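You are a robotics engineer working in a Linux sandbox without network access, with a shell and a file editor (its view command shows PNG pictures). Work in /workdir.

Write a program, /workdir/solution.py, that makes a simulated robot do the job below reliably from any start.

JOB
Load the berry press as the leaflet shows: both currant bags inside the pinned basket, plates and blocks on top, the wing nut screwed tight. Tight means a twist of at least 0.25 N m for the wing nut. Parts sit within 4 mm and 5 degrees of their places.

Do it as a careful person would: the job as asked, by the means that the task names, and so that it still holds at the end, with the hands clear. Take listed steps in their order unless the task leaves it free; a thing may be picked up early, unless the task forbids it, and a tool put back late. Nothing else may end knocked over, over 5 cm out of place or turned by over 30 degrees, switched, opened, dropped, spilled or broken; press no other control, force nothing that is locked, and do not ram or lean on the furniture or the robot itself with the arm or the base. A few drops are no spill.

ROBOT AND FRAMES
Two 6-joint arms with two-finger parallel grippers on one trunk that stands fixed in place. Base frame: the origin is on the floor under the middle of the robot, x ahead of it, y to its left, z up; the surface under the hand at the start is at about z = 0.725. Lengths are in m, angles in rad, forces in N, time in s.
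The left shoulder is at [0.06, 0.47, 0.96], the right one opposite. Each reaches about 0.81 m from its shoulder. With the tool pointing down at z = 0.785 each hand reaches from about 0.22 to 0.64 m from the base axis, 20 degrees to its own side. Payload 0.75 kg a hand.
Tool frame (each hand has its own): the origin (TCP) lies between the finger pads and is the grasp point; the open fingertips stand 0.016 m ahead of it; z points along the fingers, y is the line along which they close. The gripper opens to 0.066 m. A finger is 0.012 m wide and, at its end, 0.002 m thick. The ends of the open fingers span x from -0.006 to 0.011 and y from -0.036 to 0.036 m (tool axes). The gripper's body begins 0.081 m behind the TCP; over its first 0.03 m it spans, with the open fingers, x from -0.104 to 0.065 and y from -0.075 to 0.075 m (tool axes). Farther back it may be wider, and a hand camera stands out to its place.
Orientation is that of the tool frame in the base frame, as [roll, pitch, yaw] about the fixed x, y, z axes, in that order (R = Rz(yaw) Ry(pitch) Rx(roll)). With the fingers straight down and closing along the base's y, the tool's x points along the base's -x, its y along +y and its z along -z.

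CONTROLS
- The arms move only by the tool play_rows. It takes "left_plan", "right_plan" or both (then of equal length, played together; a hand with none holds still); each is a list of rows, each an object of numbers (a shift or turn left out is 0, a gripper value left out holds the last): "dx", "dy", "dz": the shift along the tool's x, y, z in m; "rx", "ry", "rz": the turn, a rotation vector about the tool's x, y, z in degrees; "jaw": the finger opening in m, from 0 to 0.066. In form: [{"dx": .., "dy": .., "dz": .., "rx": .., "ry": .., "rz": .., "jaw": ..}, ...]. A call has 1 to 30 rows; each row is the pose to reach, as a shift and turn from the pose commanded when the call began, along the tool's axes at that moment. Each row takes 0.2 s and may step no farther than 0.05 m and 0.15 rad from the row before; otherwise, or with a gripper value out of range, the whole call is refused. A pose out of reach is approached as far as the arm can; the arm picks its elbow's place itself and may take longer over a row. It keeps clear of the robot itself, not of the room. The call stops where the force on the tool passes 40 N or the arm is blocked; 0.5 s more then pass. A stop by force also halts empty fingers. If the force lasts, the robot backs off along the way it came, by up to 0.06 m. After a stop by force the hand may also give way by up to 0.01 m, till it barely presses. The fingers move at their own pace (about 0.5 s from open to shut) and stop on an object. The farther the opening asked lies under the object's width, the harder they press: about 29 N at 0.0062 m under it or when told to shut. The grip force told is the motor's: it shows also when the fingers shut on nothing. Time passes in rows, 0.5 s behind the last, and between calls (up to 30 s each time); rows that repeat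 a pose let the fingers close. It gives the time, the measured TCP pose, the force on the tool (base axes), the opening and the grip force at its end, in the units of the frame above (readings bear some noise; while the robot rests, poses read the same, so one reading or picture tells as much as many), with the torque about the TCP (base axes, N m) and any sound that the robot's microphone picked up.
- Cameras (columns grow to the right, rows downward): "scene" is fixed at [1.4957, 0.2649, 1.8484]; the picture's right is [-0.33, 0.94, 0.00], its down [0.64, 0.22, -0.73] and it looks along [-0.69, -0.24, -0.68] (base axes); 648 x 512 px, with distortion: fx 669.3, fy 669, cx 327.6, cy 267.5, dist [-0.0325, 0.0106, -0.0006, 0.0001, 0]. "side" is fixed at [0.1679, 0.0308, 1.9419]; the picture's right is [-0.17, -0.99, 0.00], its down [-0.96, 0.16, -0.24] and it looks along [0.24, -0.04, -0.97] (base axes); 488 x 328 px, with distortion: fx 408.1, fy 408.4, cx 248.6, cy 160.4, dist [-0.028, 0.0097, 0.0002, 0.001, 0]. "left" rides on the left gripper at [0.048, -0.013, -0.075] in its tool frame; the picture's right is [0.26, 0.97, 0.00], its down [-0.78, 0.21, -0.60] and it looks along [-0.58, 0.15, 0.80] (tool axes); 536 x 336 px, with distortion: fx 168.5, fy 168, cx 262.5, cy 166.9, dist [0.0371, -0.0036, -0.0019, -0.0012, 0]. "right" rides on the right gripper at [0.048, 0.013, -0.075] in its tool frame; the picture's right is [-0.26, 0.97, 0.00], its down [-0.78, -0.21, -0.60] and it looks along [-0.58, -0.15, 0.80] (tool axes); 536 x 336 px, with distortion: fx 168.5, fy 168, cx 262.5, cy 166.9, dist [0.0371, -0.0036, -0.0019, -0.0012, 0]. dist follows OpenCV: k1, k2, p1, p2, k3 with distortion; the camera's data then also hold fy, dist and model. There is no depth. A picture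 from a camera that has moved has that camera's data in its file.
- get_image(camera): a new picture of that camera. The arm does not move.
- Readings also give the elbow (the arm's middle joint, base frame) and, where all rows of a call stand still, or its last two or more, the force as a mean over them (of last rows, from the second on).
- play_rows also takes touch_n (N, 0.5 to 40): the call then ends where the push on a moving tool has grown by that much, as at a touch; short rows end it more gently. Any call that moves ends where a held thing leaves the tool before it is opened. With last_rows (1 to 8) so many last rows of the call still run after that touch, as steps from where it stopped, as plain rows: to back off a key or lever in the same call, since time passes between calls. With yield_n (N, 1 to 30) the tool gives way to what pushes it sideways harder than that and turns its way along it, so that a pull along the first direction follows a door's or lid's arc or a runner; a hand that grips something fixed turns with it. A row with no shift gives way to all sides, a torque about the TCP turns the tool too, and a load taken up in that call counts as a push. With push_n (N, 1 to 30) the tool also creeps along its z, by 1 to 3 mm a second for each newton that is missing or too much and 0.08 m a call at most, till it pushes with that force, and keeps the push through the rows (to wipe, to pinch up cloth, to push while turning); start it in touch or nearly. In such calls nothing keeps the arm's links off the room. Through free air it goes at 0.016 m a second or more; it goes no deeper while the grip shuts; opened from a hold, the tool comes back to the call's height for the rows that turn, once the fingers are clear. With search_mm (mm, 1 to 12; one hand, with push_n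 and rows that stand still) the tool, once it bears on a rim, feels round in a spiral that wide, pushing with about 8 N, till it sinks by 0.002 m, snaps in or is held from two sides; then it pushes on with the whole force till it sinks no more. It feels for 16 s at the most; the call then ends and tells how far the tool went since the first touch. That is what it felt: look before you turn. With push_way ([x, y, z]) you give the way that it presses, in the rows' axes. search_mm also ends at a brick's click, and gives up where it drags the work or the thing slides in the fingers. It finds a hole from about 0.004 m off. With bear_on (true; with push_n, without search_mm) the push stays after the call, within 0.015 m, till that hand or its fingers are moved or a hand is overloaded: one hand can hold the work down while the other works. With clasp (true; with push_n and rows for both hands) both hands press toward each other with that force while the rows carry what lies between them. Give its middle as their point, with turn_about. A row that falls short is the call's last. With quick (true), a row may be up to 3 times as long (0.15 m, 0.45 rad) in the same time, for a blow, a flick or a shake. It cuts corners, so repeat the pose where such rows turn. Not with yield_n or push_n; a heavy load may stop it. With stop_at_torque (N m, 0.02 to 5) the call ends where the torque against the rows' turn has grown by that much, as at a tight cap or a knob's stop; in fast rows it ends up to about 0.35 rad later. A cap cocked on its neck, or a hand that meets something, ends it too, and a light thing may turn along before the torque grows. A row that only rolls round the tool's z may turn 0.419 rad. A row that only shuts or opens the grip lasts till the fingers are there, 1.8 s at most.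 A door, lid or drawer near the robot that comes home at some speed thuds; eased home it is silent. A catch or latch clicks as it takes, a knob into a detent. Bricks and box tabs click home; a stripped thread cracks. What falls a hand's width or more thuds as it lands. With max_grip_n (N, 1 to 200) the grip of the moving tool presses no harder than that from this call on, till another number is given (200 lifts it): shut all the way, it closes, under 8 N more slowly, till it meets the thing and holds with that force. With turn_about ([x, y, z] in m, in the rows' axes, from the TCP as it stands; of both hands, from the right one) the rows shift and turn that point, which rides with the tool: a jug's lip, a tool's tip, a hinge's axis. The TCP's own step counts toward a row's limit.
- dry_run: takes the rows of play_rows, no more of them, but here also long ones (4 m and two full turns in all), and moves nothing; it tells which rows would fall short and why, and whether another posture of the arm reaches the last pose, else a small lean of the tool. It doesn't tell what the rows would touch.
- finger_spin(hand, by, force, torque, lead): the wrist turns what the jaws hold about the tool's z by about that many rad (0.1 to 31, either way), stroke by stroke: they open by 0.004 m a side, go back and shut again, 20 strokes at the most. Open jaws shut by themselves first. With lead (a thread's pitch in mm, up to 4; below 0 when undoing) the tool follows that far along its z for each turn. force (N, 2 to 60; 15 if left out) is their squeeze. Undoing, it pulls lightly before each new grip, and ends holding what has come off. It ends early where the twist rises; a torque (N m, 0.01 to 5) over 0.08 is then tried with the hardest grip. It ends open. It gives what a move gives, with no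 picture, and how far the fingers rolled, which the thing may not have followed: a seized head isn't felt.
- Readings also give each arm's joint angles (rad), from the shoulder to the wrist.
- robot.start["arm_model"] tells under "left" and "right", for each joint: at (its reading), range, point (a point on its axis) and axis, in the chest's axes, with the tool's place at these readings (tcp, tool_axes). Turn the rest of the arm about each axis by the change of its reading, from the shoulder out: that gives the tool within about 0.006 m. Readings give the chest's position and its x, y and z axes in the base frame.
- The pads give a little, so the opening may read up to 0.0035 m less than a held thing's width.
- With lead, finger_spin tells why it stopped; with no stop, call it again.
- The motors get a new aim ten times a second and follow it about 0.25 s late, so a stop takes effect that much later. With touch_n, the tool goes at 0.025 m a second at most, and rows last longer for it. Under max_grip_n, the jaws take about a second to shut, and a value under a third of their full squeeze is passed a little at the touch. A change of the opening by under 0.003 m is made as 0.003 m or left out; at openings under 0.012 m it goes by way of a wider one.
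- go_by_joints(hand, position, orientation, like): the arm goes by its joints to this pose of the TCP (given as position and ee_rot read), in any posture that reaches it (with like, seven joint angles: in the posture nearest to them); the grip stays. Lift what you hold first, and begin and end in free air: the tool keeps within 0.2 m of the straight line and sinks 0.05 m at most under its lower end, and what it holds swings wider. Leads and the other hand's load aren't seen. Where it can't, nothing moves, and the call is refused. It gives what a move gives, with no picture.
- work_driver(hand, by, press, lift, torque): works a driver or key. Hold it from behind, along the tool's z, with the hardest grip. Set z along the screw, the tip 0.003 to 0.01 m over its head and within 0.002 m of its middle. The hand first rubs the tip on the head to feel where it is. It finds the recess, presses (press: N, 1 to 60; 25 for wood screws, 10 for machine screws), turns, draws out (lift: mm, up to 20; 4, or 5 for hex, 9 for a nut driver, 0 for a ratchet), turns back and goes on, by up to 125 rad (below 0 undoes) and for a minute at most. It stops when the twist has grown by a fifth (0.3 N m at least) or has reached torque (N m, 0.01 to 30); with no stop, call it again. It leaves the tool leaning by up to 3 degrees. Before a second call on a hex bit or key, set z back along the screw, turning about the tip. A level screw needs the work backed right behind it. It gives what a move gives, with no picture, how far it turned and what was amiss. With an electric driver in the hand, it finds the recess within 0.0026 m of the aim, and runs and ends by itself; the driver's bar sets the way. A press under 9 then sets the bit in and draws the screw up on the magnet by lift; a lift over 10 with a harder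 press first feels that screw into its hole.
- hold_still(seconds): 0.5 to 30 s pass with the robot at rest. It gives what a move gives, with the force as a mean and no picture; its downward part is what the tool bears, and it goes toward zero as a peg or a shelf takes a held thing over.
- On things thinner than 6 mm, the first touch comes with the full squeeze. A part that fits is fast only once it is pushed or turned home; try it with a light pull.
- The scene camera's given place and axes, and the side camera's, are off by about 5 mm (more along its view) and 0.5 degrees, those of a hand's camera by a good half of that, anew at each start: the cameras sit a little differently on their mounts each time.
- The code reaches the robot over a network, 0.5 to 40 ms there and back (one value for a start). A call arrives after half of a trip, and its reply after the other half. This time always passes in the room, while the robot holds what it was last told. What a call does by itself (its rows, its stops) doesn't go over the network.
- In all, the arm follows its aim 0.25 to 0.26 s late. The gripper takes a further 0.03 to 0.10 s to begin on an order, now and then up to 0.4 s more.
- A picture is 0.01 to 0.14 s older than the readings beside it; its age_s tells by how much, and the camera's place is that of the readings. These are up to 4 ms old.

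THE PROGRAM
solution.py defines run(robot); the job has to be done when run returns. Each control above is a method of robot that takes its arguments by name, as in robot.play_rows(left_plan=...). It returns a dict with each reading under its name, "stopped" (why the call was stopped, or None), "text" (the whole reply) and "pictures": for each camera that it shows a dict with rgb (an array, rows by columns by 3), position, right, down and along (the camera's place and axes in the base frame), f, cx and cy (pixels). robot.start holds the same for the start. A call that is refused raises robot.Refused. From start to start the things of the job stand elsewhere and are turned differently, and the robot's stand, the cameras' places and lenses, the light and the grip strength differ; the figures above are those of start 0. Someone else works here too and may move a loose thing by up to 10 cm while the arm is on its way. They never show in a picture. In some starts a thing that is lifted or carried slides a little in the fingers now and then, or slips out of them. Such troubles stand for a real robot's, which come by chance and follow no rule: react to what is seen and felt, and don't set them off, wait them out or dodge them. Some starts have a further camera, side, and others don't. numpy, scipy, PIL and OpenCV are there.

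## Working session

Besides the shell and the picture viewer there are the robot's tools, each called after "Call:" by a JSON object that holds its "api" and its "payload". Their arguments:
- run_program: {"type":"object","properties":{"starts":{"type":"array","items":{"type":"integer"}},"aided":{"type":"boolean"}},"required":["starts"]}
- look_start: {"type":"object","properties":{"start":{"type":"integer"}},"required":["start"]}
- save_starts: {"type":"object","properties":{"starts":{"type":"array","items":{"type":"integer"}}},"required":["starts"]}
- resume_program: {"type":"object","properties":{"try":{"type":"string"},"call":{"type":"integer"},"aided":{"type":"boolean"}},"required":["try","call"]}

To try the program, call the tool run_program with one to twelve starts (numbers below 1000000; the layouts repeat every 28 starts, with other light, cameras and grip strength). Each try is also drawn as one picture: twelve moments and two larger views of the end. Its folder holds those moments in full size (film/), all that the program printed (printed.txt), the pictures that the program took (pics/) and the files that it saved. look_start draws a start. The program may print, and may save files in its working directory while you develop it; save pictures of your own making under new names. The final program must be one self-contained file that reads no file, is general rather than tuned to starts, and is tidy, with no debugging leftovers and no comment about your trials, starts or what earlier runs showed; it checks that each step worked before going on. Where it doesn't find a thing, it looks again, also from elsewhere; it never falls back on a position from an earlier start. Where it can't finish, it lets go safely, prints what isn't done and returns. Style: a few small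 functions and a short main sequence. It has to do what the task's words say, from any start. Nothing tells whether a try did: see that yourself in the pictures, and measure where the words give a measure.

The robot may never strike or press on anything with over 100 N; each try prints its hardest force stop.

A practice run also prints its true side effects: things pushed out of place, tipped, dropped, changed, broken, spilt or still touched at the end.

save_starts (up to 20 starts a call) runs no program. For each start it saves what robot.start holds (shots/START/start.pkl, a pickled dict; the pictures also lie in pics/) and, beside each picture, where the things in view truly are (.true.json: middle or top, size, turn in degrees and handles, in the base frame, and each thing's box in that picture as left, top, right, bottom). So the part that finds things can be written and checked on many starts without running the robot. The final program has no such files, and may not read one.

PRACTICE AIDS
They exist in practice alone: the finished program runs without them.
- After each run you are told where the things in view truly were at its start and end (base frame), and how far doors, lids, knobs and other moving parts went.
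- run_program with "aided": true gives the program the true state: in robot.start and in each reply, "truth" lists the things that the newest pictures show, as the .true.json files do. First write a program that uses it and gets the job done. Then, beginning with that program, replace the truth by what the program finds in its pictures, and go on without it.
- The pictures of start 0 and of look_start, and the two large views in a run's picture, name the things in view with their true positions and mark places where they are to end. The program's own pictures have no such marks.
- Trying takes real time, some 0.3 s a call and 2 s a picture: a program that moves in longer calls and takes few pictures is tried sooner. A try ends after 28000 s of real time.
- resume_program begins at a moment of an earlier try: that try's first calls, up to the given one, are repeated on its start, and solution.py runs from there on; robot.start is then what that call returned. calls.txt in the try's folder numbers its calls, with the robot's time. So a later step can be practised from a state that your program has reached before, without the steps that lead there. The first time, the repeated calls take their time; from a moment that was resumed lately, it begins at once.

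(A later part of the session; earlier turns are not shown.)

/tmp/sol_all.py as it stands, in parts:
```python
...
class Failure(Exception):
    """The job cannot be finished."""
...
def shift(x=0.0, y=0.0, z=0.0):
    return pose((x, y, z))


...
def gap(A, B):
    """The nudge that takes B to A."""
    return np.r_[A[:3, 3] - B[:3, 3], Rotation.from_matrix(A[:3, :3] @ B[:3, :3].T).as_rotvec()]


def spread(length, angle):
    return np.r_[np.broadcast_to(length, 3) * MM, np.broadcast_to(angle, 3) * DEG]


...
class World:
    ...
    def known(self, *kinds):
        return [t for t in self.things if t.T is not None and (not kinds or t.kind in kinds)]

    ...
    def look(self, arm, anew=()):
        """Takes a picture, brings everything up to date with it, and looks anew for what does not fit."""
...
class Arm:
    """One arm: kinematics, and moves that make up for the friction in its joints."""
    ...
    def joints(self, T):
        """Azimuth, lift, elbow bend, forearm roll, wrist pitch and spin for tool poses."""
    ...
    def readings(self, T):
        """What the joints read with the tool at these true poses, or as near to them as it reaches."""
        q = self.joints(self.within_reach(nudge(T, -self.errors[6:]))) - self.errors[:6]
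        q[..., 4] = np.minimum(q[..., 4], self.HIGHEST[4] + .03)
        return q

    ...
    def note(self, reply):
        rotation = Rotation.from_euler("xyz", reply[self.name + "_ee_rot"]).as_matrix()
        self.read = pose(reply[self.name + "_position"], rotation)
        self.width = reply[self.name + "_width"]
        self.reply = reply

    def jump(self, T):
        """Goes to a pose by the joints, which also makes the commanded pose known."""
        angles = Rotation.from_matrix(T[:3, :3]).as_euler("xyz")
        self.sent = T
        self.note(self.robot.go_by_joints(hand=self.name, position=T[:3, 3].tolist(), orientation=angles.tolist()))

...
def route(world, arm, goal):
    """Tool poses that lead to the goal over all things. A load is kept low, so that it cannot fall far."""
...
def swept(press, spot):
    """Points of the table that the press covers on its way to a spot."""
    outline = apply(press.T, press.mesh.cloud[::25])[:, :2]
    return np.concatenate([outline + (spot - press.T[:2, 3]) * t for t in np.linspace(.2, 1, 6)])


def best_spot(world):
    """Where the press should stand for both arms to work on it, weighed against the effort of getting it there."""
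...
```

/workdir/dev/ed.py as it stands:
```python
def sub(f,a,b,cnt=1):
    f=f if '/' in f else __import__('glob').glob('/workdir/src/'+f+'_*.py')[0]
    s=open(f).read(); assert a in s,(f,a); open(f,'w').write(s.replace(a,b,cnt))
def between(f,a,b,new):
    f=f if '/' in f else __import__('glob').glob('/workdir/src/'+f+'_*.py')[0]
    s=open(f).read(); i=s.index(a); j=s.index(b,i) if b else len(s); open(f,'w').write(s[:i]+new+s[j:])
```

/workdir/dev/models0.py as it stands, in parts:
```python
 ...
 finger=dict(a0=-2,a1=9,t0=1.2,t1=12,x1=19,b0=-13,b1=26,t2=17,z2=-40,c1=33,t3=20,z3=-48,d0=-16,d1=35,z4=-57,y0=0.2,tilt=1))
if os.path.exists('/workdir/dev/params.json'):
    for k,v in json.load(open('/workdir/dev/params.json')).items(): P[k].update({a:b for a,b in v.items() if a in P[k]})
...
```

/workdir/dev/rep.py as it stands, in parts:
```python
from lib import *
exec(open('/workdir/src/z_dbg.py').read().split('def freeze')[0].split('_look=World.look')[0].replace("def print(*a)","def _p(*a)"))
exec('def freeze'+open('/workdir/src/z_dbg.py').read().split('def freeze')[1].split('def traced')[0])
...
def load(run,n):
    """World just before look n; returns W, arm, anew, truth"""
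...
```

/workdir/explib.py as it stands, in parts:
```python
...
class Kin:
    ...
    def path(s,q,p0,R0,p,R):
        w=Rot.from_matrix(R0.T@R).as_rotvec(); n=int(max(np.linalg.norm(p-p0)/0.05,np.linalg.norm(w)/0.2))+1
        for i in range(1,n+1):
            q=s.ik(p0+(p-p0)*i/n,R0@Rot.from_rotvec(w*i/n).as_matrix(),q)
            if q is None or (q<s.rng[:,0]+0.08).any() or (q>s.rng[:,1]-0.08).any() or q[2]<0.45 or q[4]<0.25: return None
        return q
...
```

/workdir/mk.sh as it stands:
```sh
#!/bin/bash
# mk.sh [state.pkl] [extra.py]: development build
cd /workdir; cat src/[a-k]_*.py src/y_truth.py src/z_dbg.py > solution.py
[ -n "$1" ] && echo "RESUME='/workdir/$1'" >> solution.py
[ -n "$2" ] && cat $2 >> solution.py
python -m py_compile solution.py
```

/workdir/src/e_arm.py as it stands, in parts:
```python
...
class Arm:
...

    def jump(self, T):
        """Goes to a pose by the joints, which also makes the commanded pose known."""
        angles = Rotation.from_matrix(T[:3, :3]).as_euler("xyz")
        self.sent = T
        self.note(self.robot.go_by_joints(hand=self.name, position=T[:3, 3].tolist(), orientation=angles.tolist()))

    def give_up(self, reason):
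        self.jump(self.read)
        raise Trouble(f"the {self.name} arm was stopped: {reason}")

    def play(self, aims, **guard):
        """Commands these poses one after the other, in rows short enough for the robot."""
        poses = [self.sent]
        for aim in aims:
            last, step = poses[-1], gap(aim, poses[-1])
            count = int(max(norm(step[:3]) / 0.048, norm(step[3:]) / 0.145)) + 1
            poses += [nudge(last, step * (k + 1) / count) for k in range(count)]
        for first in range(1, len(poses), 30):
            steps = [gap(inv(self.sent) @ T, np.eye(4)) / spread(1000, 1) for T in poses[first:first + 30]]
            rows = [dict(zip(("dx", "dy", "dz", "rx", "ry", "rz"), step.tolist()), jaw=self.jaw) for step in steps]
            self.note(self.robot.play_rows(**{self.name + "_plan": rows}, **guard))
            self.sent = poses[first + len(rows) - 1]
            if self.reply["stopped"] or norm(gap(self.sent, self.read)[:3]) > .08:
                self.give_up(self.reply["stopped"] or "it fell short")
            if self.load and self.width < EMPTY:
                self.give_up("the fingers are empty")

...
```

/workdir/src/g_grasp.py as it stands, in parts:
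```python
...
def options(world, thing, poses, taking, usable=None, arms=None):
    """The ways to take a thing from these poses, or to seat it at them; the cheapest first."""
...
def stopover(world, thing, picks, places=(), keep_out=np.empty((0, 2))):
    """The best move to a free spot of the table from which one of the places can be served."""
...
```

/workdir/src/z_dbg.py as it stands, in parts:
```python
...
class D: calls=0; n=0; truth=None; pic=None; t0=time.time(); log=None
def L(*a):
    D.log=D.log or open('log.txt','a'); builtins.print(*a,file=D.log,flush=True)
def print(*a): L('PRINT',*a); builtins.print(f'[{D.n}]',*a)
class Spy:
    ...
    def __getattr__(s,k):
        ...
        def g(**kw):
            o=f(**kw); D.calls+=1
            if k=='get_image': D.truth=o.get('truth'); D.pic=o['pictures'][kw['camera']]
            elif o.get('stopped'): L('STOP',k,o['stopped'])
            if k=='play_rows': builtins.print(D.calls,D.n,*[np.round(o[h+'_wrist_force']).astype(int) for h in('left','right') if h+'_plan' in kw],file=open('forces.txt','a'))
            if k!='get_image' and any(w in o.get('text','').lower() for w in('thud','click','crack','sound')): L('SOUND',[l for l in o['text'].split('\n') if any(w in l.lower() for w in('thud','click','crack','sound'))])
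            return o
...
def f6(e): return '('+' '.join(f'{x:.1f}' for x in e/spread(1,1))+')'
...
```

Call:
{"api": "run_program", "payload": {"starts": [1,8,9,12,15,21,22,26], "aided": true}}

```text
start 1: the program ran to its end; ended at 535 s after 266 calls; force stops 0; side effects: none; picture: runs/041_start1/film.png
truly, at the start (base frame, m): berry press middle [0.434, -0.083, 0.812], turned -102.0 degrees; black-banded basket half middle [0.402, 0.119, 0.775], turned 165.0 degrees; green-banded basket half middle [0.503, 0.314, 0.775], turned -22.0 degrees; currant bag middle [0.277, -0.477, 0.761], turned 150.0 degrees; pressing plate middle [0.456, -0.339, 0.742], turned 92.0 degrees; pressing block middle [0.39, -0.502, 0.737], turned -21.0 degrees; locking pin middle [0.217, 0.237, 0.733], turned 141.0 degrees; currant bag middle [0.35, -0.26, 0.761], turned 159.0 degrees; pressing plate middle [0.57, -0.454, 0.742], turned -134.0 degrees; pressing block middle [0.242, -0.112, 0.737], turned 122.0 degrees; locking pin middle [0.593, 0.104, 0.733], turned -169.0 degrees; wing nut middle [0.283, 0.39, 0.745], turned 126.0 degrees; pin holder middle [0.34, 0.285, 0.742], turned 0.0 degrees; leaflet middle [0.731, -0.114, 0.858], turned -90.0 degrees
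truly, at the end (base frame, m): berry press middle [0.351, -0.037, 0.812], turned -108.0 degrees; black-banded basket half middle [0.387, -0.049, 0.809], turned -108.0 degrees; green-banded basket half middle [0.332, -0.031, 0.809], turned 73.0 degrees; currant bag middle [0.329, -0.029, 0.795], turned 72.0 degrees; pressing plate middle [0.456, -0.339, 0.742], turned 92.0 degrees; pressing block middle [0.39, -0.502, 0.737], turned -21.0 degrees; locking pin middle [0.217, 0.237, 0.733], turned 141.0 degrees; currant bag middle [0.391, -0.049, 0.795], turned -107.0 degrees; pressing plate middle [0.57, -0.454, 0.742], turned -134.0 degrees; pressing block middle [0.254, -0.149, 0.737], turned 60.0 degrees; locking pin middle [0.593, 0.104, 0.733], turned -169.0 degrees; wing nut middle [0.283, 0.39, 0.745], turned 126.0 degrees; pin holder middle [0.34, 0.285, 0.742], turned 0.0 degrees
[105] Not done: test over. Still to go in: pin, pin, plate, plate, block, block, nut. Nut tight: False.

start 8: the program ran to its end; ended at 425 s after 207 calls; force stops 0; side effects: none; picture: runs/041_start8/film.png
truly, at the start (base frame, m): berry press middle [0.516, -0.039, 0.812], turned -92.0 degrees; black-banded basket half middle [0.579, 0.175, 0.775], turned -90.0 degrees; green-banded basket half middle [0.418, 0.195, 0.775], turned -87.0 degrees; currant bag middle [0.619, -0.214, 0.761], turned -144.0 degrees; pressing plate middle [0.533, -0.441, 0.742], turned 169.0 degrees; pressing block middle [0.403, -0.216, 0.737], turned 15.0 degrees; locking pin middle [0.312, 0.369, 0.733], turned 161.0 degrees; currant bag middle [0.38, -0.4, 0.761], turned -143.0 degrees; pressing plate middle [0.494, -0.308, 0.742], turned -70.0 degrees; pressing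 block middle [0.341, -0.138, 0.737], turned -174.0 degrees; locking pin middle [0.635, 0.326, 0.733], turned 1.0 degrees; wing nut middle [0.662, 0.437, 0.745], turned 46.0 degrees; pin holder middle [0.44, 0.335, 0.742], turned 0.0 degrees
truly, at the end (base frame, m): berry press middle [0.412, -0.026, 0.812], turned -98.0 degrees; black-banded basket half middle [0.45, -0.031, 0.809], turned -98.0 degrees; green-banded basket half middle [0.394, -0.025, 0.809], turned 82.0 degrees; currant bag middle [0.454, -0.03, 0.795], turned -98.0 degrees; pressing plate middle [0.533, -0.441, 0.742], turned 169.0 degrees; pressing block middle [0.403, -0.216, 0.737], turned 15.0 degrees; locking pin middle [0.312, 0.369, 0.733], turned 161.0 degrees; currant bag middle [0.39, -0.023, 0.795], turned 82.0 degrees; pressing plate middle [0.494, -0.308, 0.742], turned -70.0 degrees; pressing block middle [0.341, -0.138, 0.737], turned -174.0 degrees; locking pin middle [0.635, 0.326, 0.733], turned 1.0 degrees; wing nut middle [0.662, 0.437, 0.745], turned 46.0 degrees; pin holder middle [0.44, 0.335, 0.742], turned 0.0 degrees
[82] Not done: test over. Still to go in: pin, pin, plate, plate, block, block, nut. Nut tight: False.

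start 9: the program ran to its end; ended at 720 s after 324 calls; force stops 0; side effects: none; picture: runs/041_start9/film.png
truly, at the start (base frame, m): berry press middle [0.53, -0.049, 0.812], turned -93.0 degrees; black-banded basket half middle [0.599, 0.196, 0.775], turned -72.0 degrees; green-banded basket half middle [0.428, 0.186, 0.775], turned -73.0 degrees; currant bag middle [0.621, -0.267, 0.761], turned -73.0 degrees; pressing plate middle [0.527, -0.445, 0.742], turned -94.0 degrees; pressing block middle [0.335, -0.004, 0.737], turned -86.0 degrees; locking pin middle [0.442, 0.442, 0.733], turned -49.0 degrees; currant bag middle [0.481, -0.262, 0.761], turned -56.0 degrees; pressing plate middle [0.338, -0.247, 0.742], turned 45.0 degrees; pressing block middle [0.328, -0.382, 0.737], turned -36.0 degrees; locking pin middle [0.333, 0.059, 0.733], turned -99.0 degrees; wing nut middle [0.63, 0.393, 0.745], turned -1.0 degrees; pin holder middle [0.44, 0.335, 0.742], turned 0.0 degrees
truly, at the end (base frame, m): berry press middle [0.364, -0.064, 0.812], turned -109.0 degrees; black-banded basket half middle [0.401, -0.077, 0.809], turned -109.0 degrees; green-banded basket half middle [0.346, -0.059, 0.809], turned 71.0 degrees; currant bag middle [0.343, -0.056, 0.795], turned 72.0 degrees; pressing plate middle [0.527, -0.445, 0.742], turned -94.0 degrees; pressing block middle [0.351, 0.119, 0.737], turned 101.0 degrees; locking pin middle [0.442, 0.442, 0.733], turned -49.0 degrees; currant bag middle [0.404, -0.076, 0.795], turned -109.0 degrees; pressing plate middle [0.338, -0.247, 0.742], turned 45.0 degrees; pressing block middle [0.328, -0.382, 0.737], turned -36.0 degrees; locking pin middle [0.333, 0.059, 0.733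], turned -99.0 degrees; wing nut middle [0.63, 0.393, 0.745], turned -1.0 degrees; pin holder middle [0.44, 0.335, 0.742], turned 0.0 degrees
[129] Not done: test over. Still to go in: pin, pin, plate, plate, block, block, nut. Nut tight: False.

start 12: the program ran to its end; ended at 584 s after 266 calls; force stops 0; side effects: none; picture: runs/041_start12/film.png
truly, at the start (base frame, m): berry press middle [0.488, -0.038, 0.812], turned -89.0 degrees; black-banded basket half middle [0.549, 0.217, 0.775], turned -92.0 degrees; green-banded basket half middle [0.438, 0.182, 0.775], turned -95.0 degrees; currant bag middle [0.584, -0.272, 0.761], turned -80.0 degrees; pressing plate middle [0.626, -0.45, 0.742], turned -94.0 degrees; pressing block middle [0.388, -0.41, 0.737], turned -46.0 degrees; locking pin middle [0.309, 0.315, 0.733], turned -84.0 degrees; currant bag middle [0.477, -0.225, 0.761], turned -31.0 degrees; pressing plate middle [0.479, -0.371, 0.742], turned 89.0 degrees; pressing block middle [0.361, -0.21, 0.737], turned -170.0 degrees; locking pin middle [0.324, 0.151, 0.733], turned -11.0 degrees; wing nut middle [0.69, 0.302, 0.745], turned -148.0 degrees; pin holder middle [0.44, 0.335, 0.742], turned 0.0 degrees
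truly, at the end (base frame, m): berry press middle [0.386, -0.026, 0.812], turned -99.0 degrees; black-banded basket half middle [0.424, -0.034, 0.809], turned -100.0 degrees; green-banded basket half middle [0.367, -0.023, 0.809], turned 81.0 degrees; currant bag middle [0.428, -0.031, 0.795], turned -99.0 degrees; pressing plate middle [0.626, -0.45, 0.742], turned -94.0 degrees; pressing block middle [0.388, -0.41, 0.737], turned -46.0 degrees; locking pin middle [0.309, 0.315, 0.733], turned -84.0 degrees; currant bag middle [0.364, -0.023, 0.795], turned 81.0 degrees; pressing plate middle [0.479, -0.371, 0.742], turned 89.0 degrees; pressing block middle [0.361, -0.21, 0.737], turned -170.0 degrees; locking pin middle [0.324, 0.151, 0.733], turned -11.0 degrees; wing nut middle [0.69, 0.302, 0.745], turned -148.0 degrees; pin holder middle [0.44, 0.335, 0.742], turned 0.0 degrees
[78] Trying again: the green is not where it was
[104] Not done: test over. Still to go in: pin, pin, plate, plate, block, block, nut. Nut tight: False.

start 15: the program ran to its end; ended at 576 s after 269 calls; force stops 0; side effects: none; picture: runs/041_start15/film.png
truly, at the start (base frame, m): berry press middle [0.58, -0.087, 0.812], turned 10.0 degrees; black-banded basket half middle [0.683, 0.161, 0.775], turned -5.0 degrees; green-banded basket half middle [0.476, 0.146, 0.775], turned 60.0 degrees; currant bag middle [0.593, -0.318, 0.761], turned -121.0 degrees; pressing plate middle [0.447, -0.489, 0.742], turned -57.0 degrees; pressing block middle [0.414, -0.308, 0.737], turned -14.0 degrees; locking pin middle [0.588, 0.387, 0.733], turned -111.0 degrees; currant bag middle [0.5, -0.293, 0.761], turned -96.0 degrees; pressing plate middle [0.726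, -0.448, 0.742], turned -80.0 degrees; pressing block middle [0.638, -0.502, 0.737], turned 145.0 degrees; locking pin middle [0.434, 0.28, 0.733], turned 49.0 degrees; wing nut middle [0.682, 0.289, 0.745], turned -90.0 degrees; pin holder middle [0.54, 0.285, 0.742], turned 0.0 degrees
truly, at the end (base frame, m): berry press middle [0.464, -0.06, 0.812], turned 3.0 degrees; black-banded basket half middle [0.463, -0.022, 0.809], turned 3.0 degrees; green-banded basket half middle [0.464, -0.079, 0.809], turned -177.0 degrees; currant bag middle [0.46, -0.018, 0.795], turned 5.0 degrees; pressing plate middle [0.447, -0.489, 0.742], turned -57.0 degrees; pressing block middle [0.414, -0.308, 0.737], turned -14.0 degrees; locking pin middle [0.588, 0.387, 0.733], turned -111.0 degrees; currant bag middle [0.465, -0.082, 0.795], turned -177.0 degrees; pressing plate middle [0.726, -0.448, 0.742], turned -80.0 degrees; pressing block middle [0.638, -0.502, 0.737], turned 145.0 degrees; locking pin middle [0.434, 0.28, 0.733], turned 49.0 degrees; wing nut middle [0.682, 0.289, 0.745], turned -90.0 degrees; pin holder middle [0.54, 0.285, 0.742], turned 0.0 degrees
[19] Trying again: the press is not where it was
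[103] Not done: test over. Still to go in: pin, pin, plate, plate, block, block, nut. Nut tight: False.

start 21: the program ran to its end; ended at 506 s after 231 calls; force stops 0; side effects: none; picture: runs/041_start21/film.png
truly, at the start (base frame, m): berry press middle [0.397, -0.037, 0.812], turned -88.0 degrees; black-banded basket half middle [0.25, 0.188, 0.775], turned 82.0 degrees; green-banded basket half middle [0.436, 0.196, 0.775], turned -9.0 degrees; currant bag middle [0.548, -0.389, 0.761], turned -88.0 degrees; pressing plate middle [0.377, -0.217, 0.742], turned -52.0 degrees; pressing block middle [0.251, -0.197, 0.737], turned 145.0 degrees; locking pin middle [0.359, 0.119, 0.733], turned -90.0 degrees; currant bag middle [0.353, -0.343, 0.761], turned -159.0 degrees; pressing plate middle [0.29, -0.469, 0.742], turned 75.0 degrees; pressing block middle [0.444, -0.366, 0.737], turned -180.0 degrees; locking pin middle [0.317, 0.316, 0.754], turned -155.0 degrees; wing nut middle [0.493, 0.332, 0.745], turned -118.0 degrees; leaflet middle [0.679, -0.08, 0.858], turned -80.0 degrees; pin holder middle [0.278, 0.356, 0.742], turned -23.0 degrees
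truly, at the end (base frame, m): berry press middle [0.397, -0.037, 0.812], turned -88.0 degrees; black-banded basket half middle [0.436, -0.036, 0.809], turned -88.0 degrees; green-banded basket half middle [0.378, -0.039, 0.809], turned 92.0 degrees; currant bag middle [0.437, -0.035, 0.795], turned -88.0 degrees; pressing plate middle [0.377, -0.217, 0.742], turned -52.0 degrees; pressing block middle [0.251, -0.197, 0.737], turned 145.0 degrees; locking pin middle [0.359, 0.119, 0.733], turned -90.0 degrees; currant bag middle [0.373, -0.037, 0.795], turned 93.0 degrees; pressing plate middle [0.29, -0.469, 0.742], turned 75.0 degrees; pressing block middle [0.444, -0.366, 0.737], turned -180.0 degrees; locking pin middle [0.317, 0.316, 0.754], turned -155.0 degrees; wing nut middle [0.494, 0.333, 0.745], turned -114.0 degrees; pin holder middle [0.278, 0.356, 0.742], turned -23.0 degrees
[24] Trying again: the right arm was stopped: stopped in row 5 (right hand): the held thing left the tool; the commanded pose is now the measured one
[90] Not done: test over. Still to go in: pin, pin, plate, plate, block, block, nut. Nut tight: False.

start 22: the program ran to its end; ended at 484 s after 240 calls; force stops 0; side effects: none; picture: runs/041_start22/film.png
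truly, at the start (base frame, m): berry press middle [0.434, -0.092, 0.812], turned -87.0 degrees; black-banded basket half middle [0.535, 0.141, 0.775], turned -88.0 degrees; green-banded basket half middle [0.426, 0.131, 0.775], turned 89.0 degrees; currant bag middle [0.534, -0.309, 0.761], turned -94.0 degrees; pressing plate middle [0.661, -0.463, 0.742], turned -167.0 degrees; pressing block middle [0.319, -0.298, 0.737], turned -16.0 degrees; locking pin middle [0.264, 0.093, 0.733], turned -6.0 degrees; currant bag middle [0.441, -0.294, 0.761], turned 53.0 degrees; pressing plate middle [0.452, -0.486, 0.742], turned 74.0 degrees; pressing block middle [0.632, -0.305, 0.737], turned 64.0 degrees; locking pin middle [0.296, 0.19, 0.733], turned -4.0 degrees; wing nut middle [0.607, 0.315, 0.745], turned 166.0 degrees; pin holder middle [0.39, 0.285, 0.742], turned 0.0 degrees
truly, at the end (base frame, m): berry press middle [0.369, -0.062, 0.812], turned -73.0 degrees; black-banded basket half middle [0.406, -0.052, 0.809], turned -73.0 degrees; green-banded basket half middle [0.35, -0.068, 0.809], turned 107.0 degrees; currant bag middle [0.347, -0.069, 0.795], turned 107.0 degrees; pressing plate middle [0.661, -0.463, 0.742], turned -167.0 degrees; pressing block middle [0.319, -0.298, 0.737], turned -16.0 degrees; locking pin middle [0.264, 0.093, 0.733], turned -6.0 degrees; currant bag middle [0.408, -0.049, 0.795], turned -73.0 degrees; pressing plate middle [0.452, -0.486, 0.742], turned 74.0 degrees; pressing block middle [0.632, -0.305, 0.737], turned 64.0 degrees; locking pin middle [0.256, 0.209, 0.733], turned -16.0 degrees; wing nut middle [0.607, 0.315, 0.745], turned 166.0 degrees; pin holder middle [0.39, 0.285, 0.742], turned 0.0 degrees
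[94] Not done: test over. Still to go in: pin, pin, plate, plate, block, block, nut. Nut tight: False.

start 26: the program ran to its end; ended at 515 s after 242 calls; force stops 1, the hardest at 40 N; side effects: none; picture: runs/041_start26/film.png
truly, at the start (base frame, m): berry press middle [0.49, -0.057, 0.812], turned -98.0 degrees; black-banded basket half middle [0.482, 0.159, 0.775], turned 158.0 degrees; green-banded basket half middle [0.309, 0.189, 0.775], turned -90.0 degrees; currant bag middle [0.664, -0.138, 0.761], turned -95.0 degrees; pressing plate middle [0.511, -0.282, 0.742], turned 64.0 degrees; pressing block middle [0.529, -0.411, 0.737], turned -63.0 degrees; locking pin middle [0.333, 0.319, 0.733], turned 84.0 degrees; currant bag middle [0.356, -0.336, 0.761], turned -104.0 degrees; pressing plate middle [0.673, -0.41, 0.742], turned 156.0 degrees; pressing block middle [0.311, -0.164, 0.737], turned 103.0 degrees; locking pin middle [0.319, 0.361, 0.733], turned -169.0 degrees; wing nut middle [0.636, 0.424, 0.745], turned 175.0 degrees; pin holder middle [0.44, 0.335, 0.742], turned 0.0 degrees
truly, at the end (base frame, m): berry press middle [0.429, -0.022, 0.812], turned -103.0 degrees; black-banded basket half middle [0.466, -0.031, 0.809], turned -103.0 degrees; green-banded basket half middle [0.41, -0.019, 0.809], turned 77.0 degrees; currant bag middle [0.47, -0.03, 0.795], turned -103.0 degrees; pressing plate middle [0.511, -0.282, 0.742], turned 64.0 degrees; pressing block middle [0.529, -0.411, 0.737], turned -63.0 degrees; locking pin middle [0.333, 0.319, 0.733], turned 84.0 degrees; currant bag middle [0.405, -0.016, 0.795], turned 76.0 degrees; pressing plate middle [0.673, -0.41, 0.742], turned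 156.0 degrees; pressing block middle [0.311, -0.164, 0.737], turned 103.0 degrees; locking pin middle [0.319, 0.361, 0.733], turned -169.0 degrees; wing nut middle [0.636, 0.424, 0.745], turned 175.0 degrees; pin holder middle [0.44, 0.335, 0.742], turned 0.0 degrees
[24] Trying again: it found no way there; nothing moved
[24] Trying again: the right arm was stopped: stopped in row 4 (right hand): the force on the tool passed its limit at 40 N (the readings are from after the stop); the commanded pose is now the measured one
[91] Not done: test over. Still to go in: pin, pin, plate, plate, block, block, nut. Nut tight: False.
```

```bash
cd /workdir; for s in 1 8 9 12 15 21 22 26; do echo "== $s"; grep -E "TOPPLE|>> take.*(green|black|press)|PRINT|>> drag|put_aside" runs/041_start$s/log.txt | cut -c1-150 | sed 's/spare.*rough//'; done; W=170 ./lg 041_start26 15 27
```

```text
== 1
TOPPLE green 1.0082637176377198
>> put_aside c46 block
>> drag c67 (array([370., -40.]), array([448.76, -86.55]))
>> take c67 press right cost 0.0 seat None contact [-65.71  72.71  43.  ] toolz [0.0, 0.0, -1.0]  False
>> take c154 black left cost 0.8 seat (0, 0) contact [-15.99  58.87  86.  ] toolz [0.33, 0.09, -0.94]  False
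>> take c199 green left cost 2.8 seat None contact [-56.5   4.   34. ] toolz [0.0, 0.77, -0.64]  True
>> take c228 green left cost 0.0 seat (1, 0) contact [ 0. 61. 86.] toolz [0.0, 0.0, -1.0]  False
PRINT Not done: test over. Still to go in: pin, pin, plate, plate, block, block, nut. Nut tight: False.
== 8
TOPPLE black 1.0083210228562416
>> drag c46 (array([430., -20.]), array([525.32, -38.54]))
>> take c46 press right cost 0.0 seat None contact [-80.08  56.49  43.  ] toolz [0.1, 0.14, -0.98]  False
>> take c134 black left cost 0.6 seat (0, 0) contact [-15.99  58.87  86.  ] toolz [0.41, 0.11, -0.91]  False
>> take c172 green left cost 0.0 seat (1, 0) contact [ 0. 61. 86.] toolz [-0.09, 0.0, -1.0]  False
PRINT Not done: test over. Still to go in: pin, pin, plate, plate, block, block, nut. Nut tight: False.
== 9
TOPPLE black 1.0081260733620983
>> put_aside c101 block
>> drag c126 (array([370., -60.]), array([540.42, -49.49]))
>> take c126 press right cost 0.0 seat None contact [-93.06  30.71  43.  ] toolz [0.05, 0.16, -0.98]  False
>> take c251 black left cost 0.9 seat (0, 0) contact [-15.99  58.87  86.  ] toolz [0.48, 0.13, -0.87]  False
>> take c288 green left cost 0.0 seat (1, 0) contact [ 0. 61. 86.] toolz [-0.09, 0.0, -1.0]  False
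PRINT Not done: test over. Still to go in: pin, pin, plate, plate, block, block, nut. Nut tight: False.
== 12
TOPPLE black 0.9612254591401675
>> drag c44 (array([390., -20.]), array([496.22, -40.6 ]))
>> take c44 press right cost 0.0 seat None contact [-74.37  63.82  43.  ] toolz [0.0, 0.0, -1.0]  False
>> take c152 black left cost 0.5 seat (0, 0) contact [-15.99  58.87  86.  ] toolz [0.33, 0.09, -0.94]  False
>> take c192 green left cost 0.0 seat (1, 0) contact [ 0. 61. 86.] toolz [0.0, 0.0, -1.0]  False
PRINT Trying again: the green is not where it was
>> take c203 green left cost 1.7 seat None contact [-15.99  58.87  86.  ] toolz [0.17, 0.05, -0.98]  False
>> take c230 green left cost 0.0 seat (1, 0) contact [ 0. 61. 86.] toolz [0.0, 0.0, -1.0]  False
PRINT Not done: test over. Still to go in: pin, pin, plate, plate, block, block, nut. Nut tight: False.
== 15
TOPPLE green 1.0083888692208764
>> drag c44 (array([456.86, -40.  ]), array([578.07, -78.47]))
>> take c44 press right cost 0.0 seat None contact [-86.73  45.63  43.  ] toolz [0.08, 0.15, -0.98]  False
PRINT Trying again: the press is not where it was
>> drag c53 (array([456.86, -40.  ]), array([568.74,  10.98]))
>> take c53 press right cost 0.0 seat None contact [-93.19 -30.34  43.  ] toolz [0.08, 0.21, -0.98]  True
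>> take c165 black left cost 0.8 seat (0, 0) contact [ 0. 61. 86.] toolz [0.57, -0.0, -0.82]  False
>> take c205 green left cost 4.8 seat None contact [-56.5   4.   34. ] toolz [0.0, 0.77, -0.64]  True
>> take c232 green left cost 1.8 seat (1, 0) contact [30.87 52.61 86.  ] toolz [-0.55, 0.33, -0.77]  False
PRINT Not done: test over. Still to go in: pin, pin, plate, plate, block, block, nut. Nut tight: False.
== 21
TOPPLE green 0.9678093192895745
PRINT Trying again: the right arm was stopped: stopped in row 5 (right hand): the held thing left the tool; the commanded pose is now the measured one
>> take c133 black left cost 0.4 seat (0, 0) contact [-15.99  58.87  86.  ] toolz [0.33, 0.09, -0.94]  False
>> take c171 green left cost 3.0 seat None contact [56.5  4.  34. ] toolz [0.0, 0.77, -0.64]  True
>> take c195 green left cost 0.0 seat (1, 0) contact [ 0. 61. 86.] toolz [-0.09, 0.0, -1.0]  False
PRINT Not done: test over. Still to go in: pin, pin, plate, plate, block, block, nut. Nut tight: False.
== 22
TOPPLE green 0.9911560710964226
>> drag c46 (array([370., -60.]), array([443.06, -87.71]))
>> take c46 press left cost 0.0 seat None contact [-97.57  -9.12  43.  ] toolz [0.02, -0.17, -0.98]  False
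>> take c133 black left cost 0.3 seat (0, 0) contact [ 0. 61. 86.] toolz [0.34, 0.0, -0.94]  False
>> take c177 green left cost 2.9 seat None contact [-56.5   4.   34. ] toolz [0.0, 0.77, -0.64]  True
>> take c204 green left cost 0.1 seat (1, 0) contact [ 0. 61. 86.] toolz [-0.26, 0.0, -0.97]  False
PRINT Not done: test over. Still to go in: pin, pin, plate, plate, block, block, nut. Nut tight: False.
== 26
TOPPLE black 0.95908268951277
>> put_aside c48 black
>> take c51 black right cost 1.7 seat None contact [-56.5   4.   34. ] toolz [0.14, 0.76, -0.64]  True
PRINT Trying again: it found no way there; nothing moved
PRINT Trying again: the right arm was stopped: stopped in row 4 (right hand): the force on the tool passed its limit at 40 N (the readings are from af
>> drag c78 (array([390.,   0.]), array([490.34, -57.17]))
>> take c78 press right cost 0.0 seat None contact [-59.94  77.53  43.  ] toolz [0.14, 0.11, -0.98]  False
>> take c164 black left cost 0.8 seat (0, 0) contact [-15.99  58.87  86.  ] toolz [0.48, 0.13, -0.87]  False
>> take c206 green left cost 0.0 seat (1, 0) contact [ 0. 61. 86.] toolz [-0.09, 0.0, -1.0]  False
PRINT Not done: test over. Still to go in: pin, pin, plate, plate, block, block, nut. Nut tight: False.
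 15 l [310 294 208] w66.0
 16 l [260 96 250] w66.0
survey press(-6.0 -0.4 0.5 0.0 -0.0 120.4) black(-5.4 1.4 0.0 -0.0 0.0 0.3) green(-8.4 0.4 0.0 -0.0 -0.0 -0.2) bag(-4.8 -0.3 -0.0 0.0 0.0 0.6) bag(-3.7 -2.5 -0.0 0.0 0.0 
TOPPLE black 0.95908268951277
 17 l [484 155 258] w66.0
 18 l [473 158 145] w0.0
>> install c43 
>> fetch_press c43 
 19 l [418 75 245] w66.0
 20 r [ 503 -124 276] w66.0
>> put_aside c48 black
 21 l [441 105 239] w66.0
>> take c51 black right cost 1.7 seat None contact [-56.5 4. 34. ] toolz [0.14, 0.76, -0.64] spare 0.016 rough True
 22 r [480 88 119] w33.0
 23 r [480 89 83] w33.0
 24 r [474 90 91] w16.8 *bla:.53 hand (2.4 -3.9 -9.7 6.0 3.4 -0.5)
>> lower c63 
PRINT Trying again: it found no way there; nothing moved
>> recover c66 
>> lower c66 
STOP play_rows stopped in row 4 (right hand): the force on the tool passed its limit at 40 N (the readings are from after the stop); the commanded pose is now the measure
PRINT Trying again: the right arm was stopped: stopped in row 4 (right hand): the force on the tool passed its limit at 40 N (the readings are from after the stop); the c
>> recover c68 
>> lower c68 
 25 r [381 147 72] w16.7 *bla:.61 hand (2.4 -3.9 -9.6 6.0 3.4 -0.5) goal (-1.0 1.8 28.4 -0.2 -0.0 0.0)
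 26 r [382 146 44] w16.7 *bla:.62 hand (2.4 -3.9 -9.6 6.0 3.4 -0.5) goal (0.2 1.2 1.1 0.2 0.1 -0.1)
>> let_go c72 
>> install c75 
>> fetch_press c75 
 27 r [ 502 -122 280] w65.7
>> drag c78 (array([390., 0.]), array([490.34, -57.17]))
>> take c78 press right cost 0.0 seat None contact [-59.94 77.53 43. ] toolz [0.14, 0.11, -0.98] spare 0.016 rough False
```

```bash
cd /workdir; sed -n 58,74p runs/041_start26/calls.txt; awk '$1>=58 && $1<=72' runs/041_start26/forces.txt; cat > /tmp/t.py <<'E'
from rep import *
for n in (23,24,25):
    W,arm,anew,TT=load('041_start26',n); print(n,arm.joints(arm.read).round(2),arm.errors[:6].round(3),(arm.read[:3,3]*1000).round(),gap(arm.sent,arm.read)/spread(1,1), arm.read[:3,2])
W,arm,anew,TT=load('041_start26',24); W.look(arm); t=arm.load
spot=best_spot(W); ground=swept(W.press,spot); keep=np.r_[ground, spot + 1.3 * (ground[-len(ground) // 6:] - spot)]
W1,a1,_,_=load('041_start26',21); W1.look(a1); t1=W1.known('black')[0]
m=stopover(W1,t1,options(W1,t1,[t1.T],True),keep_out=keep); print(m.where,m.arm.name)
goal=shift(z=.03)@m.where@inv(arm.in_hand)
P=np.array(route(W,arm,goal)); print(np.c_[arm.readings(P),P[:,:3,3]][::2].round(2))
E
cp /tmp/t.py dev/tmp.py; ./py dev/tmp.py
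```

```text
58 159.2 s get_image
59 160.4 s play_rows
60 161.9 s play_rows
61 163.4 s play_rows
62 164.2 s go_by_joints
63 164.2 s get_image
64 171.5 s play_rows
65 178.0 s play_rows
66 180.3 s play_rows
67 182.1 s play_rows
68 182.8 s go_by_joints
69 188.2 s play_rows
70 188.2 s get_image
71 190.3 s play_rows
72 190.3 s get_image
73 191.8 s play_rows
74 193.3 s play_rows
59 23 [-8 -9  3]
60 23 [-2 -3  4]
61 23 [-1  0 -7]
64 24 [4 3 2]
65 24 [-12 -13  -1]
66 24 [-4 -5  2]
67 24 [ 5  4 -2]
69 24 [ -6 -10   4]
71 25 [-7 -9  6]
23 [0.85 0.3  0.6  0.42 0.63 2.52] [ 0.02 -0.   -0.01 -0.05  0.03  0.03] [489.  87. 814.] [ 1.04  3.88 14.22  1.29 -0.92 -0.16] [ 0.23  0.62 -0.75]
24 [0.85 0.32 0.59 0.4  0.66 2.54] [ 0.02 -0.   -0.01 -0.05  0.02  0.03] [486.  88. 822.] [ 5.74  8.04 48.92  3.46 -2.55 -0.13] [ 0.22  0.61 -0.76]
25 [ 0.94  0.32  0.81  1.16  0.48 -1.48] [ 0.02 -0.   -0.   -0.05  0.02  0.03] [400. 143. 803.] [ 3.56  4.49 15.63  1.59 -1.19 -0.14] [ 0.07  0.82 -0.57]
[[ 0.94  0.34  0.    0.49]
 [-0.34  0.94  0.    0.15]
 [ 0.    0.    1.    0.72]
 [ 0.    0.    0.    1.  ]] left
[[ 0.85  0.32  0.59  0.39  0.67  2.55  0.47  0.09  0.82]
 [ 0.85  0.38  0.56  0.36  0.75  2.59  0.47  0.09  0.86]
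 [ 0.85  0.41  0.46  0.33  0.87  2.64  0.47  0.09  0.91]
 [ 0.85  0.42  0.4   0.31  0.94  2.67  0.47  0.09  0.93]
 [ 0.85  0.42  0.4   0.31  0.94  2.65  0.47  0.09  0.93]
 [ 0.85  0.42  0.39  0.31  0.94  2.6   0.47  0.09  0.93]
 [ 0.86  0.42  0.39  0.32  0.93  2.53  0.47  0.09  0.93]
 [ 0.86  0.41  0.4   0.32  0.92  2.42  0.47  0.1   0.93]
 [ 0.87  0.41  0.4   0.32  0.9   2.29  0.47  0.1   0.93]
 [ 0.87  0.41  0.39  0.32  0.89  2.14  0.47  0.11  0.94]
 [ 0.88  0.41  0.4   0.32  0.87  1.96  0.47  0.11  0.94]
 [ 0.89  0.41  0.42  0.33  0.83  1.77  0.46  0.12  0.93]
 [ 0.9   0.41  0.45  0.34  0.78  1.56  0.46  0.12  0.92]
 [ 0.9   0.4   0.48  0.35  0.72  1.34  0.46  0.13  0.91]
 [ 0.91  0.39  0.51  0.36  0.66  1.12  0.46  0.13  0.9 ]
 [ 0.92  0.38  0.51  0.37  0.63  0.9   0.45  0.14  0.9 ]
 [ 0.93  0.38  0.52  0.37  0.61  0.68  0.45  0.14  0.9 ]
 [ 0.94  0.37  0.53  0.37  0.57  0.47  0.45  0.15  0.89]
 [ 0.95  0.36  0.54  0.39  0.53  0.27  0.44  0.15  0.89]
 [ 0.96  0.35  0.55  0.4   0.49  0.08  0.44  0.15  0.88]
 [ 0.96  0.33  0.57  0.42  0.45 -0.08  0.44  0.16  0.86]
 [ 0.97  0.31  0.57  0.44  0.41 -0.23  0.44  0.16  0.85]
 [ 0.97  0.3   0.57  0.45  0.39 -0.34  0.44  0.16  0.85]
 [ 0.97  0.3   0.57  0.45  0.38 -0.44  0.43  0.17  0.85]
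 [ 0.98  0.3   0.57  0.45  0.37 -0.5   0.43  0.17  0.85]
 [ 0.98  0.3   0.57  0.45  0.37 -0.53  0.43  0.17  0.85]
 [ 0.98  0.28  0.57  0.46  0.36 -0.55  0.43  0.17  0.84]
 [ 0.98  0.22  0.56  0.52  0.31 -0.61  0.43  0.17  0.81]]
```

```bash
cd /workdir; cat > /tmp/e4.py <<'E'
import sys; sys.path.insert(0,'/workdir/dev')
from ed import *
between('e','    def jump(self, T):','    def give_up','''    def jump(self, T):
        """Goes to a pose by the joints, if the robot finds a way. That also makes the commanded pose known."""
        angles = Rotation.from_matrix(T[:3, :3]).as_euler("xyz")
        with suppress(self.robot.Refused):
            self.note(self.robot.go_by_joints(hand=self.name, position=T[:3, 3].tolist(), orientation=angles.tolist()))
            self.sent = T

''')
sub('e','''            self.sent = poses[first + len(rows) - 1]
''','''            self.sent = self.read if self.reply["stopped"] else poses[first + len(rows) - 1]
''')
sub('/workdir/src/z_dbg.py','''            o=f(**kw); D.calls+=1
''','''            try: o=f(**kw)
            except s.Refused as e: L('REFUSED',k,e); raise
            D.calls+=1
            if k=='go_by_joints': L('   jump',kw['hand'],np.round(np.array(kw['position'])*1000-np.array(o[kw['hand']+'_position'])*1000))
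''')
E
python /tmp/e4.py; cat > dev/x_tmp.py <<'E'

_i2=install
def install(w):
    if D.calls>72: raise Failure('test over')
    return _i2(w)
_play=Arm.play
def play(self,aims,**g):
    try: _play(self,aims,**g)
    finally: L('   play',len(aims),f6(gap(self.sent,self.read)),'want',self.joints(self.sent),'got',self.joints(self.read),'robot',np.array(self.reply[self.name+'_joint angles']))
Arm.play=play
E
./mk.sh runs/041_start26/state_43.pkl dev/x_tmp.py
```

```text
(no output)
```

Call:
{"api": "resume_program", "payload": {"try": "041_start26", "call": 43, "aided": true}}

```text
start 26: the program ran to its end; ended at 247 s after 85 calls; force stops 0; side effects: none; picture: runs/042_start26/film.png
truly, at the start (base frame, m): berry press middle [0.49, -0.057, 0.812], turned -98.0 degrees; black-banded basket half middle [0.482, 0.159, 0.775], turned 158.0 degrees; green-banded basket half middle [0.309, 0.189, 0.775], turned -90.0 degrees; currant bag middle [0.664, -0.138, 0.761], turned -95.0 degrees; pressing plate middle [0.511, -0.282, 0.742], turned 64.0 degrees; pressing block middle [0.529, -0.411, 0.737], turned -63.0 degrees; locking pin middle [0.333, 0.319, 0.733], turned 84.0 degrees; currant bag middle [0.356, -0.336, 0.761], turned -104.0 degrees; pressing plate middle [0.673, -0.41, 0.742], turned 156.0 degrees; pressing block middle [0.311, -0.164, 0.737], turned 103.0 degrees; locking pin middle [0.319, 0.361, 0.733], turned -169.0 degrees; wing nut middle [0.636, 0.424, 0.745], turned 175.0 degrees; pin holder middle [0.44, 0.335, 0.742], turned 0.0 degrees
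truly, at the end (base frame, m): berry press middle [0.49, -0.057, 0.812], turned -98.0 degrees; black-banded basket half middle [0.452, 0.173, 0.775], turned -1.0 degrees; green-banded basket half middle [0.309, 0.189, 0.775], turned -90.0 degrees; currant bag middle [0.664, -0.138, 0.761], turned -95.0 degrees; pressing plate middle [0.511, -0.282, 0.742], turned 64.0 degrees; pressing block middle [0.529, -0.411, 0.737], turned -63.0 degrees; locking pin middle [0.333, 0.319, 0.733], turned 84.0 degrees; currant bag middle [0.356, -0.336, 0.761], turned -104.0 degrees; pressing plate middle [0.673, -0.41, 0.742], turned 156.0 degrees; pressing block middle [0.311, -0.164, 0.737], turned 103.0 degrees; locking pin middle [0.319, 0.361, 0.733], turned -169.0 degrees; wing nut middle [0.636, 0.424, 0.745], turned 175.0 degrees; pin holder middle [0.44, 0.335, 0.742], turned 0.0 degrees
[41] Trying again: the black does not go down into its place
[43] Not done: test over. Still to go in: bag, bag, black, green, pin, pin, plate, plate, block, block, nut. Nut tight: False.
```

```bash
cd /workdir; grep -A60 ">> take" runs/042_start26/log.txt | cut -c1-230 | sed 's/  */ /g' | head -56
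```

```text
>> take c51 black right cost 1.7 seat None contact [-56.5 4. 34. ] toolz [0.14, 0.76, -0.64] spare 0.016 rough True
 play 24 (-1.2 -0.3 4.5 -0.2 -1.6 -0.1) want [-0.11 1.86 1.95 -0.06 1.41 -0.11] got [-0.11 1.84 1.94 -0.06 1.42 -0.11] robot [ 0.11 -0.46 0. 2.14 0.06 1.42 0.11]
 play 44 (0.3 1.9 5.9 0.6 -0.7 -0.2) want [0.85 0.37 0.59 0.39 0.68 2.55] got [0.84 0.36 0.59 0.4 0.7 2.55] robot [0.84 1.02 0. 0.78 0.39 0.7 2.55]
 22 c55 51s r [481 88 119] w33.0 bla:0.58
 play 5 (-0.8 2.2 8.3 0.8 -0.6 -0.1) want [0.85 0.32 0.6 0.43 0.62 2.51] got [0.84 0.3 0.59 0.42 0.64 2.52] robot [0.84 1.07 0. 0.78 0.42 0.63 2.52]
 23 c57 52s r [482 90 89] w33.0 bla:0.60
 play 4 (-0.2 2.4 6.8 0.7 -0.4 -0.0) want [0.85 0.29 0.6 0.43 0.6 2.5 ] got [0.85 0.28 0.59 0.43 0.6 2.5 ] robot [0.85 1.09 0. 0.79 0.43 0.6 2.5 ]
 play 3 (3.2 0.4 9.0 0.6 -0.8 -0.0) want [0.85 0.29 0.6 0.43 0.6 2.5 ] got [0.85 0.28 0.59 0.43 0.6 2.51] robot [0.85 1.1 0. 0.79 0.43 0.6 2.51]
 play 5 (6.0 6.6 48.9 3.5 -2.5 -0.4) want [0.85 0.38 0.58 0.4 0.66 2.54] got [0.85 0.31 0.57 0.4 0.66 2.54] robot [0.85 1.06 0. 0.77 0.4 0.67 2.54]
 jump right [ 6. 7. 48.]
 24 c62 55s r [475 92 93] w16.8 *bla:0.53 hand (1.1 -3.9 -9.3 5.6 2.6 -0.8)
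>> lower c62 
 play 69 (2.9 4.2 3.1 0.9 -0.3 0.1) want [ 0.91 0.12 0.36 1. 0.89 -1.45] got [ 0.91 0.15 0.42 1. 0.87 -1.46] robot [ 0.91 1.22 0. 0.61 1. 0.87 -1.46]
REFUSED go_by_joints it found no way there; nothing moved
 25 c66 63s r [366 159 82] w16.7 *bla:0.61 gre:0.44 hand (1.1 -3.9 -9.2 5.6 2.5 -0.8) goal (-0.5 1.5 40.1 0.5 -0.8 -0.4)
 play 6 (5.6 3.1 -15.8 0.6 0.3 0.0) want [ 0.91 0.06 0.31 1. 0.89 -1.46] got [ 0.91 0.15 0.43 1.01 0.87 -1.48] robot [ 0.91 1.22 0. 0.63 1.01 0.87 -1.48]
REFUSED go_by_joints it found no way there; nothing moved
 26 c68 64s r [364 157 75] w16.7 *bla:0.62 gre:0.46 hand (1.1 -3.9 -9.2 5.6 2.5 -0.8) goal (-2.1 0.1 33.9 0.4 -1.0 -0.1)
 play 5 (6.8 5.4 -8.4 1.0 0.1 0.6) want [ 0.9 0.06 0.31 1. 0.9 -1.45] got [ 0.91 0.15 0.47 1.02 0.86 -1.49] robot [ 0.91 1.22 0. 0.66 1.02 0.86 -1.49]
REFUSED go_by_joints it found no way there; nothing moved
 27 c70 65s r [363 153 65] w16.7 *bla:0.59 gre:0.44 hand (1.1 -3.9 -9.2 5.6 2.5 -0.8) goal (-4.1 -4.8 22.9 -0.3 -0.2 -0.5)
 play 6 (8.6 6.6 -14.0 0.9 0.0 -0.0) want [ 0.9 0.04 0.31 1.02 0.88 -1.48] got [ 0.91 0.15 0.49 1.04 0.84 -1.53] robot [ 0.91 1.23 0. 0.68 1.04 0.84 -1.53]
 28 c72 67s r [363 152 59] w16.7 *bla:0.62 gre:0.45 hand (0.8 -4.1 -9.2 6.3 2.0 -0.9) goal (-3.9 -5.7 17.5 0.6 -1.1 -0.6)
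 play 32 (5.5 5.7 -14.7 1.0 0.5 0.5) want [ 0.9 0.04 0.31 1.01 0.91 -1.47] got [ 0.91 0.15 0.47 1.02 0.86 -1.51] robot [ 0.91 1.23 0. 0.67 1.02 0.86 -1.51]
 29 c75 69s r [363 150 60] w16.7 *bla:0.61 gre:0.45 hand (0.8 -4.1 -9.2 6.3 2.0 -0.9) goal (-3.9 -8.0 17.9 -0.3 -0.9 -0.3)
 play 4 (7.5 8.9 4.2 2.2 -0.5 0.8) want [ 0.9 0.08 0.3 0.98 0.93 -1.42] got [ 0.91 0.16 0.47 0.98 0.89 -1.45] robot [ 0.91 1.22 0. 0.66 0.98 0.89 -1.45]
REFUSED go_by_joints it found no way there; nothing moved
 30 c77 70s r [362 148 65] w16.7 *bla:0.64 gre:0.47 hand (0.8 -4.3 -9.2 6.6 2.0 -0.9) goal (-5.1 -11.4 21.4 -1.7 0.0 -0.8)
 play 4 (7.9 9.1 4.6 2.3 -0.4 0.8) want [ 0.9 0.08 0.3 0.98 0.94 -1.43] got [ 0.91 0.16 0.47 0.99 0.89 -1.46] robot [ 0.91 1.21 0. 0.67 0.98 0.89 -1.46]
REFUSED go_by_joints it found no way there; nothing moved
 31 c79 72s r [362 147 65] w16.7 *bla:0.62 gre:0.46 hand (0.8 -4.3 -9.2 6.6 2.0 -0.9) goal (-6.0 -11.7 21.6 -1.7 0.0 -0.5)
 play 4 (9.5 10.3 6.3 2.6 -0.5 0.6) want [ 0.9 0.08 0.3 0.98 0.94 -1.42] got [ 0.91 0.17 0.48 0.99 0.89 -1.46] robot [ 0.91 1.21 0. 0.67 0.99 0.89 -1.45]
REFUSED go_by_joints it found no way there; nothing moved
 32 c81 73s r [360 146 64] w16.7 *bla:0.63 gre:0.46 hand (0.8 -4.3 -9.2 6.6 2.0 -0.9) goal (-7.7 -13.2 19.6 -2.0 0.5 -0.6)
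 play 4 (7.9 8.6 0.4 2.1 -0.3 0.7) want [ 0.9 0.08 0.3 0.98 0.94 -1.42] got [ 0.91 0.17 0.47 0.99 0.89 -1.45] robot [ 0.91 1.21 0. 0.67 0.99 0.89 -1.45]
REFUSED go_by_joints it found no way there; nothing moved
 33 c83 74s r [362 148 69] w16.7 *bla:0.62 gre:0.46 hand (0.8 -4.3 -9.2 6.6 2.0 -0.9) goal (-5.8 -11.0 25.9 -1.5 0.2 -0.6)
 play 4 (7.4 8.1 -0.3 1.9 -0.3 0.7) want [ 0.9 0.08 0.3 0.98 0.94 -1.42] got [ 0.91 0.17 0.47 0.99 0.89 -1.46] robot [ 0.91 1.2 0. 0.67 0.99 0.89 -1.46]
REFUSED go_by_joints it found no way there; nothing moved
 34 c85 75s r [362 148 70] w16.7 *bla:0.62 gre:0.46 hand (0.8 -4.3 -9.2 6.6 2.0 -0.9) goal (-5.4 -10.4 26.6 -1.3 0.2 -0.7)
 play 34 (6.6 5.9 -11.1 1.0 0.1 0.8) want [ 0.9 0.04 0.3 1.01 0.91 -1.47] got [ 0.91 0.15 0.48 1.03 0.86 -1.51] robot [ 0.91 1.23 0. 0.68 1.03 0.86 -1.51]
 35 c88 80s r [362 149 56] w16.7 *bla:0.60 gre:0.46 hand (0.8 -4.3 -9.2 6.6 2.0 -0.9) goal (-5.1 -9.3 13.7 -0.3 -0.5 -0.6)
 play 4 (8.1 8.9 2.4 2.0 -0.5 0.9) want [ 0.9 0.07 0.3 0.98 0.93 -1.43] got [ 0.91 0.16 0.48 1. 0.88 -1.47] robot [ 0.91 1.21 0. 0.67 0.99 0.89 -1.46]
REFUSED go_by_joints it found no way there; nothing moved
 36 c90 82s r [362 147 63] w16.7 *bla:0.63 gre:0.46 hand (0.5 -4.5 -9.5 7.1 1.6 -1.0) goal (-5.7 -12.3 19.4 -1.2 -0.1 -1.0)
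 play 4 (7.4 8.2 -0.0 1.9 -0.4 0.9) want [ 0.9 0.07 0.3 0.98 0.94 -1.43] got [ 0.9 0.16 0.47 0.99 0.9 -1.46] robot [ 0.9 1.21 0. 0.67 0.99 0.9 -1.46]
REFUSED go_by_joints it found no way there; nothing moved
 37 c92 83s r [361 147 66] w16.7 *bla:0.62 gre:0.47 hand (0.5 -4.5 -9.5 7.1 1.6 -1.0) goal (-6.6 -11.9 22.3 -1.3 0.1 -0.6)
 play 4 (8.9 9.0 3.2 2.0 -0.5 0.7) want [ 0.9 0.07 0.3 0.98 0.93 -1.43] got [ 0.9 0.16 0.48 1. 0.88 -1.47] robot [ 0.9 1.21 0. 0.68 1. 0.88 -1.47]
REFUSED go_by_joints it found no way there; nothing moved
 38 c94 84s r [362 147 63] w16.7 *bla:0.62 gre:0.46 hand (0.5 -4.5 -9.5 7.1 1.6 -1.0) goal (-5.6 -12.1 19.8 -1.1 -0.2 -0.9)
 play 4 (6.9 7.3 -3.0 1.6 -0.0 0.7) want [ 0.9 0.07 0.3 0.98 0.94 -1.43] got [ 0.9 0.17 0.47 0.99 0.9 -1.47] robot [ 0.9 1.21 0. 0.66 0.99 0.9 -1.46]
REFUSED go_by_joints it found no way there; nothing moved
 39 c96 86s r [362 148 69] w16.7 *bla:0.62 gre:0.46 hand (0.5 -4.5 -9.5 7.1 1.6 -1.0) goal (-5.7 -10.6 25.7 -0.9 -0.3 -0.4)
 play 4 (8.9 8.3 0.7 1.8 -0.5 0.6) want [ 0.9 0.07 0.3 0.98 0.94 -1.43] got [ 0.9 0.16 0.48 1. 0.89 -1.47] robot [ 0.9 1.21 0. 0.67 1. 0.89 -1.47]
REFUSED go_by_joints it found no way there; nothing moved
```

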